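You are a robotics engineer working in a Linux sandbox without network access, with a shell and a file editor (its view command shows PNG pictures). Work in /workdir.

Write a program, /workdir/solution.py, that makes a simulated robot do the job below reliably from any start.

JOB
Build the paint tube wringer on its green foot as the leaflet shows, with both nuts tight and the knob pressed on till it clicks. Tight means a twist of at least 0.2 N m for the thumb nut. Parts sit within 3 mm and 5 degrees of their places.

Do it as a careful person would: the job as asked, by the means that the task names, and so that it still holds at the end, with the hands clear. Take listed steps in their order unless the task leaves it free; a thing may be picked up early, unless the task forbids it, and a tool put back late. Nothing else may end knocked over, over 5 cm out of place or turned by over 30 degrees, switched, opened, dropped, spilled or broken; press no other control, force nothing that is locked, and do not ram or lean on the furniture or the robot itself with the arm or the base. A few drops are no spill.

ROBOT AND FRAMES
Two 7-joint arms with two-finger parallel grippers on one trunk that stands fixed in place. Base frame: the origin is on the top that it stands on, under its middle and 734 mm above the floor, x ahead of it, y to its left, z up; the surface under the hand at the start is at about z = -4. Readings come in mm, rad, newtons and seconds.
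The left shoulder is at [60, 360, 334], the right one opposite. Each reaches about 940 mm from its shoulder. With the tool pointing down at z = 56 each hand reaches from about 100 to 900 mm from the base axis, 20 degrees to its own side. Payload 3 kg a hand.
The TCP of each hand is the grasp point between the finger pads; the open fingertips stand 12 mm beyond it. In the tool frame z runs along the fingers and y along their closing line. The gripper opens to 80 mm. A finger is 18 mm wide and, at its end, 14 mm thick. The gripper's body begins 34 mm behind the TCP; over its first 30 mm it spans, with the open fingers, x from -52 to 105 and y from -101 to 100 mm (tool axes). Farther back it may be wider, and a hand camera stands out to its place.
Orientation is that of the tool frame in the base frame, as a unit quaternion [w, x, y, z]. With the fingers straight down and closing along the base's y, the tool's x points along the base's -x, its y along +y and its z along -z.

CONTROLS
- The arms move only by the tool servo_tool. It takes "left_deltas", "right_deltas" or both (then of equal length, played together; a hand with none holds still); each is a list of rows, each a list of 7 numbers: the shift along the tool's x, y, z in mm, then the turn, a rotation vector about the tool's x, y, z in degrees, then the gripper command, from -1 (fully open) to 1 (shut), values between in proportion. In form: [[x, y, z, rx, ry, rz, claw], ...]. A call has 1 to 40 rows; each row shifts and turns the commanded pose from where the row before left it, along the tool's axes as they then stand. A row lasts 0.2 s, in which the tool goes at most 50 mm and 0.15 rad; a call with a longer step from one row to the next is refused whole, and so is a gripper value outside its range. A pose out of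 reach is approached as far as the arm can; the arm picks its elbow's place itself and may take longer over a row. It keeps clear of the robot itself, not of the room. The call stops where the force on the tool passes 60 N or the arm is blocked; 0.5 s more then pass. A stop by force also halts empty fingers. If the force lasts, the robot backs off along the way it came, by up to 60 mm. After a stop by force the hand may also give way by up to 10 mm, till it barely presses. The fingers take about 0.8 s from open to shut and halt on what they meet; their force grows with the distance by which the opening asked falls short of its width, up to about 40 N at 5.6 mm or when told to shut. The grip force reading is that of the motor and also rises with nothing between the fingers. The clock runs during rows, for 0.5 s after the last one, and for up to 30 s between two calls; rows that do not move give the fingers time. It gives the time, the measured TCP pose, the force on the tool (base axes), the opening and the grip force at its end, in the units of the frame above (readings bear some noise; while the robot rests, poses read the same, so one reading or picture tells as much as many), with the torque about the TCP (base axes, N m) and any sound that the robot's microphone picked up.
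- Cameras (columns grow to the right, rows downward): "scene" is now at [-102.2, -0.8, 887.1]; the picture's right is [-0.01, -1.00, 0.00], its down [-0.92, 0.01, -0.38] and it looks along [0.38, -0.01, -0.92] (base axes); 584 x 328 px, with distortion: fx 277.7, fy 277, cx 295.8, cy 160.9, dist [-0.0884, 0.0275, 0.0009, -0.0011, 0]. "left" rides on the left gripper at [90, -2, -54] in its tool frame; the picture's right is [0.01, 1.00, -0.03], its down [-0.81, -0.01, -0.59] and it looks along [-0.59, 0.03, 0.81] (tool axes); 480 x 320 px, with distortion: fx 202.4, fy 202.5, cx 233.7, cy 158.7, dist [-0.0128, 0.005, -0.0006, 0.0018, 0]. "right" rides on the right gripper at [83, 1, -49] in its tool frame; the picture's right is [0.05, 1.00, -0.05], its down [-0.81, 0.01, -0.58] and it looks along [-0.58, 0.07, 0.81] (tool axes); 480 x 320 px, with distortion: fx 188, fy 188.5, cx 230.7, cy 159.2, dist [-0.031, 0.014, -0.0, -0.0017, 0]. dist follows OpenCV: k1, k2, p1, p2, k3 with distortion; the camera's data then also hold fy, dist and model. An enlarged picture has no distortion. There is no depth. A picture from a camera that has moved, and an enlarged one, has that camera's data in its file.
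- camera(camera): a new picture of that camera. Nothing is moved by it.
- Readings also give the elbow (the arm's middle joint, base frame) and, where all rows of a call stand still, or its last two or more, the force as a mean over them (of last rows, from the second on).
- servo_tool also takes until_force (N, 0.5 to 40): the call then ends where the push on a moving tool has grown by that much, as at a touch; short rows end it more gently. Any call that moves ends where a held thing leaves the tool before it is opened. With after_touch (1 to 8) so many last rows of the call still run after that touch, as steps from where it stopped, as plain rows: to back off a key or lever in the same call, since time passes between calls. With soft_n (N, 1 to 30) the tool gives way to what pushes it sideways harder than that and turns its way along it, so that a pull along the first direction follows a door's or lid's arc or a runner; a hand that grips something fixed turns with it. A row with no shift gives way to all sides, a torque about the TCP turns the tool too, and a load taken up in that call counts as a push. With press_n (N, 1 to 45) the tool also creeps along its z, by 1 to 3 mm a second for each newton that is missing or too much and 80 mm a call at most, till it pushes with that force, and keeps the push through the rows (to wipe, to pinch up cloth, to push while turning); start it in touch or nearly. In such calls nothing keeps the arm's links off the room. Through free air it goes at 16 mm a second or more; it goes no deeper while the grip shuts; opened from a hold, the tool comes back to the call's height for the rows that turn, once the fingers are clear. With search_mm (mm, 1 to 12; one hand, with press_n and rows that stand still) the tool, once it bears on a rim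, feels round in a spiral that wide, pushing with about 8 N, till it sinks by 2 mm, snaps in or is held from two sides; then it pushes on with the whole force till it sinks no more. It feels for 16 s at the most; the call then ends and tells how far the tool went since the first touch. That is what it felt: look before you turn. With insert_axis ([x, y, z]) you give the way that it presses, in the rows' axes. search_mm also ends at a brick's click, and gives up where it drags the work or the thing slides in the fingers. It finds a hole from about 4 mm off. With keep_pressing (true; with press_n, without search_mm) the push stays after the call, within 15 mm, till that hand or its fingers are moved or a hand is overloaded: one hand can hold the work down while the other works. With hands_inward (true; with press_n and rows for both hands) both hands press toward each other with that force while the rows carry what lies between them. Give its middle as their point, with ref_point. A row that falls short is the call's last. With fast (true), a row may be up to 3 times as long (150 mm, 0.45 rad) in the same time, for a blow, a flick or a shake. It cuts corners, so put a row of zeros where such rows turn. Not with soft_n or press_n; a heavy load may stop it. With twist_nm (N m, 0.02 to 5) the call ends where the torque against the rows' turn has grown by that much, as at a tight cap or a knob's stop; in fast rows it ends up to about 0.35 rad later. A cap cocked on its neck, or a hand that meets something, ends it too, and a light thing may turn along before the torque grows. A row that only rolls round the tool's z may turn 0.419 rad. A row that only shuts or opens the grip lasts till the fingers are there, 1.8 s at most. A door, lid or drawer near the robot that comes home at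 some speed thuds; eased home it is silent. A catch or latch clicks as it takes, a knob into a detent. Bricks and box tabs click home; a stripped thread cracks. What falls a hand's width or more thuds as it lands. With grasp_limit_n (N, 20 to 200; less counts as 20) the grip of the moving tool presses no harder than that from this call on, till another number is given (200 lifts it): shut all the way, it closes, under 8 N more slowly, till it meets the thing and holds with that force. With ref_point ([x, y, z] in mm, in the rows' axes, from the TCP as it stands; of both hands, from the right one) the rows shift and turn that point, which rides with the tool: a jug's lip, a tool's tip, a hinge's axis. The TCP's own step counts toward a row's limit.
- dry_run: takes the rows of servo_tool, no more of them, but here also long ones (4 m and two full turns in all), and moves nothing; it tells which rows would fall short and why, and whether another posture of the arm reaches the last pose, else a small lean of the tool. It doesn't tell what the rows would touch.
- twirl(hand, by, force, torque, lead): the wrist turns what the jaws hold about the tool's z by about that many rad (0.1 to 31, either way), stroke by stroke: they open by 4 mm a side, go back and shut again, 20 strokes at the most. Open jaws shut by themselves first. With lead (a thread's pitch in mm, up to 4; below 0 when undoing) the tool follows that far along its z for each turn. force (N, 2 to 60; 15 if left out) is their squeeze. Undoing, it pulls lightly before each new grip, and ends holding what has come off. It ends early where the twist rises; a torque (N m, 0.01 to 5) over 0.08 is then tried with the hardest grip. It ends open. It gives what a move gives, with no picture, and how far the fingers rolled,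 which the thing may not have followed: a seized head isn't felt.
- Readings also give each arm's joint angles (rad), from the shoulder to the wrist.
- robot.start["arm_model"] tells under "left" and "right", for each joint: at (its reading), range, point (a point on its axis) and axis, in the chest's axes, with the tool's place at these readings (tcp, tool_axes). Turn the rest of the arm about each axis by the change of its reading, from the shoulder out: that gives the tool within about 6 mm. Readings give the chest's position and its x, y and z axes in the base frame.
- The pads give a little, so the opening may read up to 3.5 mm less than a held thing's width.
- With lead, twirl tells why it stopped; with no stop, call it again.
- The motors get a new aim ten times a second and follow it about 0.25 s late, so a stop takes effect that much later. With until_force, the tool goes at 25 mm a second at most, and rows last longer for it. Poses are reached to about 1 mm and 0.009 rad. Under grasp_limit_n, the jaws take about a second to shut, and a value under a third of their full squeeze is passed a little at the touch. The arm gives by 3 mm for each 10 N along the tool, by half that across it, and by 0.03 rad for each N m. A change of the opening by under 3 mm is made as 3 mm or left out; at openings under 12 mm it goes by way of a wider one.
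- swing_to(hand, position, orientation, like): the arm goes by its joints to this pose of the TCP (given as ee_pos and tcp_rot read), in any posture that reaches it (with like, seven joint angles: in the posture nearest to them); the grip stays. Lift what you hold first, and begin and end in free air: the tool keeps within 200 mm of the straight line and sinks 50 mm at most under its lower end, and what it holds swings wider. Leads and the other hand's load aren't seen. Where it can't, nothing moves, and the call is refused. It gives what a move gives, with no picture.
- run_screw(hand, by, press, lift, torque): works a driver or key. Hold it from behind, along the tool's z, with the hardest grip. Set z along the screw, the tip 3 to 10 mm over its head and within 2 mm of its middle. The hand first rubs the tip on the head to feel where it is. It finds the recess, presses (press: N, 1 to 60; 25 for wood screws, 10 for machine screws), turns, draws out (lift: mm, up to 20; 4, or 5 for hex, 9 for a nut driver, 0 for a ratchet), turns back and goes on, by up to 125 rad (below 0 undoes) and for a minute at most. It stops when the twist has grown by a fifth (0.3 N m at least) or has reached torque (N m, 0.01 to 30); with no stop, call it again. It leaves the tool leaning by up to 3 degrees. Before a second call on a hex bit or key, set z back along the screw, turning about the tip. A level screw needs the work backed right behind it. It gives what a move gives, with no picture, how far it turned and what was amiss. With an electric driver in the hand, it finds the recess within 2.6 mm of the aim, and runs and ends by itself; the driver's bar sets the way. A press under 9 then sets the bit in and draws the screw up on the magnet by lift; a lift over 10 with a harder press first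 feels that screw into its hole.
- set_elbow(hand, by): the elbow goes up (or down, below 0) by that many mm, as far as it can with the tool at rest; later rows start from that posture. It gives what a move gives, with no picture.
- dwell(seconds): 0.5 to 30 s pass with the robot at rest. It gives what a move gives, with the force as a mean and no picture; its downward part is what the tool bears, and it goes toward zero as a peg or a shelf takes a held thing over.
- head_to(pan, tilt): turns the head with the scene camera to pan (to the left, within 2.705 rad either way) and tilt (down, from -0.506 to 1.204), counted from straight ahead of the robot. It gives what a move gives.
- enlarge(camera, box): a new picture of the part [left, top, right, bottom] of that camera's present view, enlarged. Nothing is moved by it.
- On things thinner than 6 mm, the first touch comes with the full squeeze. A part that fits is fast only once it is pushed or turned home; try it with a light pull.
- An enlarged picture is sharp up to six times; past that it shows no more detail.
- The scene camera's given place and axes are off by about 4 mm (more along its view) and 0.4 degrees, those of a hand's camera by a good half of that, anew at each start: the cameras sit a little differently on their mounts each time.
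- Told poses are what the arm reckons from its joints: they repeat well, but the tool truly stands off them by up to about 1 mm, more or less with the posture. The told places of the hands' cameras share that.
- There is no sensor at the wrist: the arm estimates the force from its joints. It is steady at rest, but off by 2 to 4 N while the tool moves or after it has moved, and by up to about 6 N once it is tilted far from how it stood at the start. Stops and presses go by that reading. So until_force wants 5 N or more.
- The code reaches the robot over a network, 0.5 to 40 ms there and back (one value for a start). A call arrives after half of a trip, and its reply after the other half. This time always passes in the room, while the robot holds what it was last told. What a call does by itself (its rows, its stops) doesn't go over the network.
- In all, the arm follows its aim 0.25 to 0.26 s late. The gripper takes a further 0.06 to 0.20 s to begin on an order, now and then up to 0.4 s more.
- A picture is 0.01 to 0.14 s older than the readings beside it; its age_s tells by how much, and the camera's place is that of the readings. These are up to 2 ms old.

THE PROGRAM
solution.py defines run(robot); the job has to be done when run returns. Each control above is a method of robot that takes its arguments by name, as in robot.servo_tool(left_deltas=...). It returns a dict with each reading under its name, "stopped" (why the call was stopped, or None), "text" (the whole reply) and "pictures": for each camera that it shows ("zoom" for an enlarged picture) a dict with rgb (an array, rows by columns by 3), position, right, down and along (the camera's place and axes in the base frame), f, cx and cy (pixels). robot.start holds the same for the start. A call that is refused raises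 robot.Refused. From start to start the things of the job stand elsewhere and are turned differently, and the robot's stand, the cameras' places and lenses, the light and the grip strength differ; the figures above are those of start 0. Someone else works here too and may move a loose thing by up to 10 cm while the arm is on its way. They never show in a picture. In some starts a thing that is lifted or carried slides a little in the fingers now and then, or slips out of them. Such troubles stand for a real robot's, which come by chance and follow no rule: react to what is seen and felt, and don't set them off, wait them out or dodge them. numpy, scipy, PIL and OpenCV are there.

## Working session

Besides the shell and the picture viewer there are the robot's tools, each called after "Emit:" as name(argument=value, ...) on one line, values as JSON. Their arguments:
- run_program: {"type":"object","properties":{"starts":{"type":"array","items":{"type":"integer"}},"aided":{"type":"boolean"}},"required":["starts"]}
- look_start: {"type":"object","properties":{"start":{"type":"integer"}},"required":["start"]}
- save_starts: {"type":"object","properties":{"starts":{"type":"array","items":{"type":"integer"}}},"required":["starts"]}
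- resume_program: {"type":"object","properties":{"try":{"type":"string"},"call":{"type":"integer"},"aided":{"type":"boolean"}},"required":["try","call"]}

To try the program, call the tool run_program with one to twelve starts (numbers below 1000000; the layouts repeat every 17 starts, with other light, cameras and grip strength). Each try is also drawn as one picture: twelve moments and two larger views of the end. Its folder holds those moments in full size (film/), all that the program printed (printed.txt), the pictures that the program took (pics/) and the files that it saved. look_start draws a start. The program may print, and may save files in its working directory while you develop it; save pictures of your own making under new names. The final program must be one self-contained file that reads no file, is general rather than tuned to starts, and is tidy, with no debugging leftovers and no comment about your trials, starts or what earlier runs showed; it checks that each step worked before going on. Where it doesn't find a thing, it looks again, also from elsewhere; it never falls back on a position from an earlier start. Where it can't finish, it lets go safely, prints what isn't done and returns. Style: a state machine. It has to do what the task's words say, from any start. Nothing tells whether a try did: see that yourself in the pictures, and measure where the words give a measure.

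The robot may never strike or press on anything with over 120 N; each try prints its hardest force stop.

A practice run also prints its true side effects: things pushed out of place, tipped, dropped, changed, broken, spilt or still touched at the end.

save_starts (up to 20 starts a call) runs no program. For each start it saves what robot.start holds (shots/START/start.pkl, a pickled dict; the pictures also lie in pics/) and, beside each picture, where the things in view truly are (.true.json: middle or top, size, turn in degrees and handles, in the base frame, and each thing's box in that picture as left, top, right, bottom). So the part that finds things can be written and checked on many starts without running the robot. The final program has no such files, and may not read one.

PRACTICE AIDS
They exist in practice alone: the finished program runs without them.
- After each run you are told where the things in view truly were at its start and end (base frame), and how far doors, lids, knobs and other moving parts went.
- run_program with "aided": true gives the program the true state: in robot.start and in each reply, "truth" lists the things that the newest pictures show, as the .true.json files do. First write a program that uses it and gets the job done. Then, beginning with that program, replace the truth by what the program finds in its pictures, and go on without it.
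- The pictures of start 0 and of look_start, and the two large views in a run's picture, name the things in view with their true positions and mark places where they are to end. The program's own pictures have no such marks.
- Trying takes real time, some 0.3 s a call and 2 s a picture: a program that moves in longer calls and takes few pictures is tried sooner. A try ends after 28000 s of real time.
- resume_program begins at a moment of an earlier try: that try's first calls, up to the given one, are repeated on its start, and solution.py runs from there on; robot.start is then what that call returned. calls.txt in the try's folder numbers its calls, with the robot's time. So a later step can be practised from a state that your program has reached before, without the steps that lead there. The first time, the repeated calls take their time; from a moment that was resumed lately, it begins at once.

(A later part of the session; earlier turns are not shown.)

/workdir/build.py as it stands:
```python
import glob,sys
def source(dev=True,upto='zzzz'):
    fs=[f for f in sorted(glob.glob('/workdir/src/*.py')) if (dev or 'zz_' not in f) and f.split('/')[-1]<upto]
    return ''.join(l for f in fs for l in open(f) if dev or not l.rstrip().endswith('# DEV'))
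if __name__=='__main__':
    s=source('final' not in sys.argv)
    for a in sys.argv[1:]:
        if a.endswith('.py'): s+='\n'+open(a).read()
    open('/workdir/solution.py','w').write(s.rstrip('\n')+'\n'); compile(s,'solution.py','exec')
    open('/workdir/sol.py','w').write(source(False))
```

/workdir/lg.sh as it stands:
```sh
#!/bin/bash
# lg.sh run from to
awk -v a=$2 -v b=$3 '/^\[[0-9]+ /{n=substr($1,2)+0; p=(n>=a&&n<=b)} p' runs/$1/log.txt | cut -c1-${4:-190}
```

```bash
cd /workdir; sed -n 361,700p src/k_job.py; cat src/zz_dev.py
```

```text
        return self.check

    def press_knob(self):
        hand = self.hand
        hand.clicked = False
        self.advance(8, 8, 8)
        if self.jaws_hold():
            hand.feel_in(-self.room.way(self.seat), 10, 5 if self.misses else 3)
        print('   felt', self.short_of_target(), hand.force, hand.clicked)  # DEV
        for speed in (8, 16):
            if not hand.clicked and self.short_of_target() < 12 and self.jaws_hold():
                hand.move(hand.pose)
                self.advance(-16, speed, 40)
        if not hand.clicked:
            self.miss("did not click home")
        self.is_fast = True
        hand.move(hand.pose)
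        self.release()
        return self.check

    def check(self):
        """Sees that the thing sits in its place, from other sides too if it doesn't seem to."""
        thing, goal, sightings = self.thing, self.room.goal(self.seat), []
        self.back_out()
        thing.pose = goal
        for _ in itertools.chain([self.hand], itertools.islice(self.vantages(goal[:3, 3], 200, (50, 36)), 4)):
            score, pose = self.see_seated(self.seat.travel * self.room.scale if sightings else 10)
            sightings.append((score, pose))
            if score > LEAST_SUPPORT and thing.is_near(pose, 2.8, 4.5):
                if self.is_fast or thing.kind not in (NUT, KNOB):
                    return self.accept
                break
        thing.support, thing.pose = best_of(sightings)
        return self.reject

    def accept(self):
        self.thing.seat, self.failed = self.seat, None
        self.hitches = self.shifts = 0
        for hand in self.room.hands:
            hand.barred = []
        return self.choose

    def reject(self):
        """The thing counts as loose again, or as missing."""
        self.thing.way, self.thing.failed_grasps = self.room.way(self.seat), []
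        if self.thing.support < LEAST_SUPPORT:
            self.lose(self.thing)
        raise Hitch(f"the {self.seat.name} is not fast in its place")

    # ---- states that end the job or deal with a hitch

    def recover(self):
        """Draws the hand back into the open and tells where to take the job up again."""
        self.back_out()
        self.hand.rest()
        if self.failed == self.measure_foot:
            return self.seek_foot
        if self.failed in (self.prepare, self.seek_foot, self.true_up_head, self.tighten, self.check):
            return self.failed
        if self.failed == self.reject and self.thing in self.room.loose(NUT):
            return self.tighten
        if self.grip is None:
            return self.choose
        if self.jaws_hold():
            return self.carry
        self.grip = None
        self.hand.set_jaws(self.plan.grasp.width)
        if self.failed in (self.lower, self.start_nut, self.press_knob):
            return self.check
        self.lose(self.thing)
        return self.survey

    def finish(self):
        self.park_both()
        print("The wringer is built.")

    def give_up(self):
        for step in (self.back_out, self.put_aside, self.put_straight_down, self.park_both):
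            with contextlib.suppress(Hitch, self.robot.Refused):
                step()
        print("Not done:", ", ".join(seat.name for seat in self.room.open_seats()) or "parking the arms")

    # ---- planning steps

    def mounting(self, seat):
        return functools.partial(Planner.mounting, seat=seat)

    def setting_down(self, thing):
        spots = free_spots(self.room, thing, self.head.told[:3, 3])
        return functools.partial(Planner.setting_down, spots=spots[:3 + int(self.hitches / 2)])

    def least_gap(self):
        """How close to things a planned hand may come; closer once the easier ways have failed."""
        return 1.5 if self.hitches < 3 else 0.4

    def plan_mounting(self, room, things, seat, enough=0.0):
        return best_plan(room, things, self.mounting(seat), self.least_gap(), enough)

    def adopt_detour(self, room, things, seat, direct):
        """Adopts a plan to put one of the things on a free spot, if that is clearly easier than the direct plan."""
        if (direct and direct.cost < EASY) or self.shifts >= MOST_SHIFTS:
            return False
        for thing in things:
            onward = self.setting_down(thing)
            first = best_plan(self.room, [thing], onward, self.least_gap())
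            if first and direct:
                after, moved = room.with_moved(thing, first.onward.pose @ first.grasp.after)
                second = self.plan_mounting(after, [moved], seat, first.cost)
                if not second or max(first.cost, second.cost) + 5 > direct.cost:
                    continue
            if first:
                self.adopt(first, None, onward)
                return True
        return False

    def adopt(self, plan, seat, onward):
        self.plan, self.thing, self.seat, self.onward = plan, plan.thing, seat, onward

    # ---- seeing steps

    def vantages(self, place, *how):
        """Takes each hand in turn to different sides from which to look at the place, the easiest first."""
        found = [(hand, reach) for hand in self.room.hands for reach in Planner(self.room, hand).lookouts(place, *how)]
        done, failures = [], 0
        for hand, reach in sorted(found, key=lambda pair: pair[0].burden + pair[1].cost):
            side = unit((reach.pose @ hand.mount)[:2, 3] - place[:2])
            if failures < 4 and all(side @ other < 0.3 for by, other in done if by is hand):
                self.take_turn(hand)
                try:
                    self.go_to(reach)
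                except Hitch:
                    failures += 1
                    continue
                hand.set_jaws(WIDE_OPEN)
                done.append((hand, side))
                yield hand

    def look_at(self, thing, margin, points=None):
        view = self.hand.look(thing.corners() if points is None else points, margin)
        return view.behind(self.room.blockers(view.eye, thing))

    def sees(self, thing):
        camera = self.hand.camera
        eye = camera.told[:3, 3]
        return all(map(camera.covers, thing.corners())) and in_sight(
            eye, thing.corners(), self.room.blockers(eye, thing) + self.hand.in_view()).mean() > 0.7

    def look_round(self, thing):
        """Brings the scene near the thing up to date; gives the view of the thing, or None if it is gone."""
        room, views = self.room, {}
        for other in room.loose():
            if other is thing or (distance(other.pose, thing.pose) < 110 + other.radius and self.sees(other)):
                views[other] = relocate(room, other, self.hand.look)
                if not views[other]:
                    self.lose(other)
                    room.decoys += other.solids() if other.support < GOOD_SUPPORT else []
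        self.scan_around(thing.place, 170)
        return views[thing] if thing in room.things else None

    def scan_around(self, place, radius):
        overview = Overview(self.room, self.hand.look())
        overview.leave_out(self.hand.in_view())
        overview.keep_within(place, radius)
        scan(self.room, self.hand.look, overview)
        return overview.view

    def lose(self, thing):
        self.room.things.remove(thing)
        self.last_seen = thing.place

    def jaws_hold(self):
        return self.hand.width > 0.4 * self.plan.grasp.width

    def feel_hold(self):
        if not self.jaws_hold():
            raise Hitch(f"the {self.thing.kind.name} slipped out of the fingers", weight=0.5)

    def measure_grip(self):
        """Sees how the thing sits in the fingers. If that can't be made out, the grip is taken to be as it was."""
        hand, thing = self.hand, self.thing
        thing.pose = hand.pose @ self.grip
        self.feel_hold()
        view = self.look_at(thing, 12)
        score, pose = locate_held(thing, hand.pose, view)
        note('held', Thing(thing.kind, pose, thing.scale), [view], hand.width - self.plan.grasp.width, thing.pose)  # DEV
        if score > 0.8 * LEAST_SUPPORT:
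            thing.pose, self.grip = pose, inverse(hand.pose) @ pose

    def see_seated(self, span):
        """The best sighting of the thing in its seat, or up to that far out of it, or the wrong way round."""
        thing, way, error = self.thing, self.room.way(self.seat), self.foot_error()
        view = self.look_at(thing, 15, np.vstack([thing.corners(), thing.corners() + span * way]))
        seated, doubt = error @ self.room.goal(self.seat), doubts(0.4 + 2 * np.abs(way), 1)
        seeds = [nudged(seated, out * way) @ turn(flip * X) for out in np.arange(0, span, 2) for flip in (0, math.pi)]
        seeds = slide(thing.shape, seeds, view, 1, normal=view.pose[:3, 2], count=5)
        score, pose = best_fit(thing.shape, seeds, [view], doubt, reach=2.0)
        score, pose = best_of([best_fit(thing.shape, [seated], [view], doubt, reach=2.0), (score - 0.08, pose)])
        note('check', Thing(thing.kind, pose, thing.scale), [view], old=seated)  # DEV
        return score, inverse(error) @ pose

    def foot_error(self):
        """The shift and turn by which this hand, from where it is, sees the seat's mouth off its known place."""
        room, foot = self.room, self.room.foot
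        mouth = nudged(room.goal(self.seat), self.seat.travel * room.scale * room.way(self.seat))
        views = [self.look_at(foot, 5), self.look_at(foot, 35, [room.goal(self.seat)[:3, 3], mouth[:3, 3]])]
        score, seen = best_fit(foot.shape, [foot.pose], views, doubts(1.0, 0.2), 2.0)
        if score < FAIR_SUPPORT:
            seeds = [nudged(foot.pose, step) for step in itertools.product((-2, 2), repeat=3)]
            other_score, other = best_fit(foot.shape, seeds, views, doubts(1.0, 0.2), 2.0)
            score, seen = best_of([(score, seen), (other_score - 0.2, other)])
        note('foot', Thing(FOOT, seen, foot.scale), views, score, foot.pose)  # DEV
        if score < LEAST_SUPPORT:
            return np.eye(4)
        step = apply(seen @ inverse(foot.pose), mouth[:3, 3]) - mouth[:3, 3]
        return nudged(mouth, step, turn_between(foot.pose, seen) * Z) @ inverse(mouth)

    def short_of_target(self):
        return ((self.hand.pose @ self.grip)[:3, 3] - self.target[:3, 3]) @ self.room.way(self.seat)

    # ---- moving steps

    def move(self, pose, speed, **options):
        if not self.hand.move(pose, speed, **options):
            raise Hitch("the hand was stopped on its way")

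    def miss(self, how):
        self.misses += 1
        raise Hitch(f"the {self.seat.name} {how}")

    def advance(self, short, speed, force):
        """Moves the held thing till it is that far short of its target, or meets that force."""
        step = (short - self.short_of_target()) * self.room.way(self.seat)
        self.hand.move(nudged(self.hand.aim, step), speed, until_force=force)
        print('   advanced', round(self.short_of_target(), 1), self.hand.force)  # DEV

    def work_down(self, short):
        """Advances the held thing, with a second try if it catches; tells whether it came that far."""
        self.advance(short - 0.7, 15, 12)
        if self.short_of_target() > short + 3 and self.jaws_hold():
            if self.seat.may_slide or self.short_of_target() > 26:
                self.straighten()
            else:
                self.hand.feel_in(-Z, 7)
            self.advance(short - 0.7, 15, 12)
        return self.short_of_target() < short + 3

    def straighten(self):
        """Eases the held thing back a little and brings it in line with its target again."""
        way = self.room.way(self.seat)
        self.hand.move(nudged(self.hand.aim, 5 * way), 25)
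        self.measure_grip()
        self.hand.move(nudged(self.target, self.short_of_target() * way) @ inverse(self.grip), 10, until_force=12)

    def release(self):
        self.thing.pose, self.grip = self.hand.pose @ self.grip, None
        self.hand.set_jaws(self.plan.grasp.width + JAW_PLAY)
        self.way_back = nudged(self.hand.aim, self.reach.way_out)

    def back_out(self):
        pose, self.way_back = self.way_back, None
        if pose is not None and not self.hand.move(pose, 70):
            self.move(pose, 40)

    def put_aside(self):
        if self.grip is not None:
            self.seat, self.onward = None, self.setting_down(self.thing)
            self.carry()
            self.set_down()

    def put_straight_down(self):
        hand, start = self.hand, self.hand.aim
        if self.grip is not None and self.jaws_hold():
            height = self.thing.bottom(hand.pose @ self.grip) - self.room.table
            hand.move(nudged(start, -height * Z), 25, until_force=8)
            hand.set_jaws(hand.width + JAW_PLAY)
            hand.move(start, 50)
        self.grip = None

    def bring_best_hand(self, find_reach, *details):
        """Takes the hand that has the easiest reach to the thing to the start of it; gives both."""
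        ways = [(hand, find_reach(Planner(self.room, hand, self.thing), *details)) for hand in self.room.hands]
        ways = [(hand, reach) for hand, reach in ways if reach]
        if not ways:
            raise Hitch(f"no hand has room over the {self.thing.kind.name}", weight=2)
        hand, reach = min(ways, key=lambda way: way[1].cost + way[0].burden + 2 * (way[0] is not self.hand))
        self.take_turn(hand)
        self.go_to(reach)
        return hand, reach

    def go_to(self, reach):
        hand = self.hand
        if distance(hand.pose, reach.start) < 15 and angle_between(hand.pose, reach.start) < 10 * DEG:
            self.move(reach.start, 70)
        else:
            self.travel(hand, reach.posture, reach.start)

    def take_turn(self, hand):
        """Makes this the working hand, with the other one out of its way."""
        self.park(self.room.other(hand))
        self.hand = hand

    def park(self, hand):
        if np.abs(hand.posture - hand.parked).max() > 0.2:
            self.travel(hand, hand.parked)

    def park_both(self):
        self.park(self.hand)
        self.park(self.room.other(self.hand))

    def travel(self, hand, posture, pose=None):
        grip = self.grip if hand is self.hand else None
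        route = Planner(self.room, hand, None if grip is None else self.thing).route(posture, grip)
        if route is None:
            hand.barred += [] if pose is None else [posture]
            raise Hitch("there is no free way for the arm")
        for stop in route:
            arrived = hand.swing(stop, pose if stop is route[-1] else None)
            if grip is not None:
                self.thing.pose = hand.pose @ grip
                self.feel_hold()
            if not arrived:
                hand.barred += [] if pose is None and stop is route[-1] else [stop]
                raise Hitch("the arm did not go the planned way")


def run(robot):
    job = Job(robot)
    job.run(job.prepare)


import sys,time,pickle,os; sys.path.insert(0,'/workdir')
np.set_printoptions(precision=2,suppress=True,linewidth=200)
ps=lambda P:'%s %s'%(P[:3,3].round(1),Rotation.from_matrix(P[:3,:3]).as_rotvec(degrees=True).round(1))
COUNT=[0,0]
OUT=['.',True]
def note(tag,thing,views,extra=None,old=None):
    COUNT[0]+=1; pose=thing.pose
    if old is not None: old=thing.turned_like(old,pose)
    if OUT[1]: print('   %03d %s %s'%(COUNT[0],tag,thing.kind.name),ps(pose) if old is None else 'd %s %s'%((pose[:3,3]-old[:3,3]).round(1),(turn_between(old,pose)/DEG).round(1)),'sup',*['%.2f/%d'%(support(thing.shape,pose,[v]),len(v.trace(thing.shape,pose)[0])) for v in views],'' if extra is None else np.round(extra,3),flush=True)
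    if OUT[0]=='.': pickle.dump(dict(tag=tag,kind=[k for k,v in globals().items() if v is thing.kind][0],pose=pose,scale=thing.scale,old=old,extra=extra,views=[dict(png=cv2.imencode('.png',v.rgb)[1],f=v.f,cx=v.centre[0],cy=v.centre[1],pose=v.pose,blockers=[(isinstance(b,Ball),b.pose,b.half,b.is_round) for b in v.blockers]) for v in views]),open('n%03d.pkl'%COUNT[0],'wb'))
    for i,v in enumerate(views):
        im=np.uint8(np.clip(v.rgb[...,::-1]*max(1,110/v.rgb.mean()),0,255)).copy()
        for u in v.trace(thing.shape,pose)[1]: cv2.circle(im,tuple(np.round(u*8).astype(int).tolist()),4,(0,255,0),-1,cv2.LINE_AA,3)
        cv2.imwrite(OUT[0]+'/d%03d_%s%d.jpg'%(COUNT[0],tag,i),im)
class Proxy:
    def __init__(s,r): s.__dict__['r']=r
    def __getattr__(s,n):
        a=getattr(s.r,n)
        if n in('start','Refused'): return a
        def f(**k):
            COUNT[1]+=1
            try: r=a(**k)
            except s.r.Refused as e: print('   REFUSED',n,e); raise
            s.__dict__['last']=r
            if r.get('stopped'): print('   STOP',n,r['stopped'])
            for l in r['text'].split('\n'):
                if 'sound' in l or 'heard' in l: print('   ',l)
            return r
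        return f
def save(job,state):
    class P(pickle.Pickler):
        def persistent_id(s,o):
            if isinstance(o,Proxy): return 'robot'
            if isinstance(o,Seat): return 'SEATS[%d]'%SEATS.index(o)
            if isinstance(o,Kind): return [k for k,v in globals().items() if v is o][0]
            if getattr(o,'__qualname__','').startswith('Planner.'): return o.__qualname__
            if isinstance(o,type) and globals().get(o.__name__) is o: return o.__name__
    P(open('job%04d.pkl'%COUNT[1],'wb')).dump((job,state.__name__))
def restore(path,robot):
    class U(pickle.Unpickler):
        def persistent_load(s,k): return robot if k=='robot' else eval(k)
    job,name=U(open(path,'rb')).load(); return job,getattr(job,name)
def trace(job,state):
    n=state.__name__
    print('[%d %.0fs] %s'%(COUNT[1],time.time()-T0,n),*([job.seat.name if job.seat else 'ASIDE '+job.thing.kind.name,job.thing.place.round(),job.plan.hand.name,'cost %.1f lean %.0f'%(job.plan.cost,lean_of(job.plan.reach.pose)/DEG)] if n=='approach' else []),flush=True)
    if n in('choose','align','tighten','survey','recover','check'):
        v=job.first_view; job.first_view=None; save(job,state); job.first_view=v
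T0=time.time()
def run(robot):
    rb=Proxy(robot)
    if 'RESUME' in globals():
        job,state=restore(RESUME,rb); COUNT[1]=int(RESUME[-8:-4])
    else: job=Job(rb); state=job.prepare
    try: job.run(state)
    except Exception:
        import traceback; traceback.print_exc(file=sys.stdout); LOG.append('CRASH '+traceback.format_exc()[-500:])
    open('log.txt','w').write(''.join(BUF)); _print('%.0fs %d calls;'%(time.time()-T0,COUNT[1]),' | '.join('%s x%d'%(g[0],len(g)) if len(g)>1 else g[0] for g in (list(g) for _,g in itertools.groupby(LOG,lambda l:l.split('] ')[-1])))[-900:])
import builtins,io
_print=builtins.print; BUF=[]; LOG=[]
def print(*a,**k):
    if __name__=='devsol': return _print(*a,**k)
    f=io.StringIO(); _print(*a,file=f); t=f.getvalue(); BUF.append(t); open('log.txt','a').write(t)
    if t.startswith(('Hitch','Not done','The wr')) or 'ASIDE' in t: LOG.append('[%d] '%COUNT[1]+t.strip().replace('Hitch: ',''))
```

```bash
cd /workdir; python3 build.py final; wc solution.py; awk 'length>120' solution.py | wc -l; grep -n "DEV\|print(" solution.py; ./lg.sh 037_start54 135 262 | head -150
```

```text
  2281  13731 114691 solution.py
0
1654:                print(f"Hitch: {hitch}.")
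2032:        print("The wringer is built.")
2038:        print("Not done:", ", ".join(seat.name for seat in self.room.open_seats()) or "parking the arms")
[138 235s] carry
   057 held brass saddle d [ 0.3  0.3 -0.3] [ 3.1 -2.   0.2] sup 0.91/61 -0.066
[141 244s] align
   058 held brass saddle d [ 0.9 -0.2  0.5] [ 0.3 -3.6  0.3] sup 0.73/61 -0.066
   059 foot foot d [ 0.3 -0.7  0.2] [0.  0.1 0. ] sup 0.91/341 0.85/52 0.906
[146 251s] lower
   STOP servo_tool stopped in row 3 (right hand): the force on the tool changed by as much as was asked; the commanded pose now lies on the row's line, as far along as the tool got
   advanced 58.5 [ 0.2 -1.2  1. ]
   060 held brass saddle d [0.2 0.  0.2] [-0.6 -0.6 -0.5] sup 0.71/66 -0.066
   STOP servo_tool stopped in row 4 (right hand): the force on the tool changed by as much as was asked; the commanded pose now lies on the row's line, as far along as the tool got
   advanced 58.7 [1.1 0.2 1.2]
   061 held brass saddle d [ 0.  -0.6 -0. ] [-0.6 -0.2 -0.4] sup 0.75/86 -0.066
   lowered [ 0.8 -1.7 58.7] [-0.7  0.  -0.2] [1.1 0.2 1.2]
Hitch: the right brass saddle caught on its way down.
[152 264s] recover
[154 268s] carry
   062 held brass saddle d [ 0.4  0.  -0.3] [ 0.1 -1.6  0. ] sup 0.77/85 -0.066
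[156 273s] align
   063 held brass saddle d [ 0.3  0.1 -0.2] [-0.1 -0.8 -0. ] sup 0.78/82 -0.066
   064 foot foot d [ 0.4 -0.6  0.2] [0.1 0.1 0. ] sup 0.96/282 0.95/69 0.964
[161 284s] lower
   STOP servo_tool stopped in row 3 (right hand): the force on the tool changed by as much as was asked; the commanded pose now lies on the row's line, as far along as the tool got
   advanced 62.0 [ 0.  -1.8  3. ]
   065 held brass saddle d [ 0.6 -0.1 -0. ] [ 0.  -1.5  0. ] sup 0.82/84 -0.066
   STOP servo_tool stopped in row 4 (right hand): the force on the tool changed by as much as was asked; the commanded pose now lies on the row's line, as far along as the tool got
   advanced 62.5 [ 1.4 -2.1  2.5]
   066 held brass saddle d [-0.2 -0.1 -0.1] [ 0.3 -1.7 -0.2] sup 0.85/84 -0.066
   lowered [-0.5 -0.  62.4] [ 0.2 -1.7 -0.3] [ 1.4 -2.1  2.5]
Hitch: the right brass saddle caught on its way down.
[167 300s] recover
[169 304s] carry
   067 held brass saddle d [0.3 0.2 0.5] [-0.   0.   0.1] sup 0.76/82 -0.066
[171 310s] align
   068 held brass saddle d [-0.   0.2 -0.1] [-0.  -0.5  0.1] sup 0.86/73 -0.066
   069 foot foot d [ 0.4 -0.5  0.2] [0.  0.1 0.1] sup 0.95/236 0.94/62 0.956
[176 319s] lower
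   STOP servo_tool stopped in row 3 (right hand): the force on the tool changed by as much as was asked; the commanded pose now lies on the row's line, as far along as the tool got
   advanced 65.7 [ 1.7 -3.   1.8]
   070 held brass saddle d [-0.1 -0.1  0.4] [ 0.1 -0.6 -0.1] sup 0.88/73 -0.066
   STOP servo_tool stopped in row 4 (right hand): the force on the tool changed by as much as was asked; the commanded pose now lies on the row's line, as far along as the tool got
   advanced 66.1 [ 0.4 -1.9  1.2]
   071 held brass saddle d [ 0.2 -0.2 -0.1] [-0.   0.3 -0.2] sup 0.83/81 -0.066
   lowered [ 0.2 -0.1 66. ] [-0.1 -0.2 -0. ] [ 0.4 -1.9  1.2]
Hitch: the right brass saddle caught on its way down.
[182 330s] recover
[184 334s] carry
   072 held brass saddle d [ 0.1 -0.1 -0.1] [ 0.  -0.1  0.1] sup 0.88/84 -0.066
[186 339s] align
   073 held brass saddle d [0.1 0.1 0. ] [-0.  0.  0.] sup 0.86/82 -0.066
   074 foot foot d [ 0.3 -0.7  0.3] [0.  0.1 0. ] sup 0.95/211 0.93/47 0.956
[191 346s] lower
   STOP servo_tool stopped in row 3 (right hand): the force on the tool changed by as much as was asked; the commanded pose now lies on the row's line, as far along as the tool got
   advanced 66.3 [-0.1 -2.5  1.6]
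   075 held brass saddle d [-0.3 -0.1  0. ] [ 0.1 -0.6  0.1] sup 0.91/84 -0.066
   STOP servo_tool stopped in row 4 (right hand): the force on the tool changed by as much as was asked; the commanded pose now lies on the row's line, as far along as the tool got
   advanced 66.2 [-0.1 -1.8  2.2]
   076 held brass saddle d [0.1 0.  0.2] [-0.  -0.1 -0.1] sup 0.88/84 -0.066
   lowered [ 0.5 -0.1 66.4] [-0.  -0.1  0.1] [-0.1 -1.8  2.2]
Hitch: the right brass saddle caught on its way down.
[197 358s] recover
[199 363s] carry
   077 held brass saddle d [-0.   0.3 -0.1] [ 0.  -0.2 -0. ] sup 0.89/73 -0.066
Hitch: the brass saddle has to be taken anew.
[200 369s] recover
[201 372s] carry
   078 held brass saddle d [0.1 0.1 0.1] [ 0.  -0.3  0.1] sup 0.93/73 -0.066
[204 386s] set_down
   079 held brass saddle d [ 1.3 -0.5  2. ] [ 0.4 -3.4 -0.6] sup 0.89/73 -0.066
   STOP servo_tool stopped in row 7 (right hand): the force on the tool changed by as much as was asked; the commanded pose now lies on the row's line, as far along as the tool got
   080 part brass saddle d [-0.5  1.4 -7.3] [0.4 0.6 0.9] sup 0.72/111 0.593
[210 401s] choose
[210 402s] approach right brass saddle [313. -53.   9.] left cost 8.0 lean 3
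[216 410s] inspect
   081 part brass saddle d [-0.9 -0.2  1.1] [-0.9  2.9  0.6] sup 0.96/167 0.95
[218 412s] grasp
   082 near brass saddle d [ 0.2 -0.2 -0.1] [ 0.3 -0.1  0.3] sup 0.92/165 
[224 419s] carry
   083 held brass saddle d [-0.3 -0.1  0.3] [-0.1  0.1 -0.1] sup 0.93/137 -0.246
[228 431s] align
   084 held brass saddle d [-0.2  0.4 -2.9] [-0.1 -0.1  0.1] sup 0.90/140 -0.246
   085 foot foot d [-0.5  0.5  0.7] [-0.   0.   0.1] sup 0.84/373 0.87/253 0.858
[233 435s] lower
   advanced -2.0 [ 0.7  1.4 -3.1]
   advanced -1.3 [-0.7  1.2 -2.5]
   086 held brass saddle d [ 0.1 -0.7  0.2] [ 0.   0.3 -0.2] sup 0.95/103 -0.246
   lowered [-0.3 -0.3 -1.1] [-0.1  0.5 -0.2] [-0.7  1.2 -2.5]
[238 444s] check
   087 foot foot d [-0.7  0.2  0.6] [-0.   0.   0.1] sup 0.86/331 0.87/213 0.869
   088 check brass saddle d [ 0.6 -0.4  0.5] [-0.3 -0.  -0.7] sup 0.94/139 
[242 446s] accept
[242 446s] choose
[242 447s] approach left brass saddle [146. -74.   9.] left cost 7.9 lean 15
[246 452s] inspect
   089 part top block d [-1.9  2.5  2.2] [-0.  -0.3  0.4] sup 0.92/159 0.907
   090 part brass saddle d [ 0.1 -0.4  0.7] [-0.2 -0.   0.2] sup 0.87/154 0.833
[249 454s] grasp
   091 near brass saddle d [ 0.1 -0.   0.1] [ 0.1 -0.  -0.1] sup 0.91/148 
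[255 461s] carry
   092 held brass saddle d [ 0.1 -0.1 -0.1] [ 0.2 -0.2 -0.2] sup 0.83/124 -0.066
   STOP swing_to stopped (left hand): the held thing left the tool; the commanded pose is now the measured one
Hitch: the brass saddle slipped out of the fingers.
[257 464s] recover
[259 465s] survey
   093 scan_black knob [ 231.8 -818.5   22.5] [ 78.2 -63.6  77.6] sup 0.47/108 [0.16 0.43 1.  ]
   094 scan_brass brass saddle [186.9 -98.9   7.5] [  0.   -0.8 160.1] sup 0.92/195 [0.78 0.28 1.  ]
   095 scan_black knob [ 234.  -815.9   22.2] [113.3 -25.3 113.3] sup 0.49/94 [0.18 0.42 1.  ]
```

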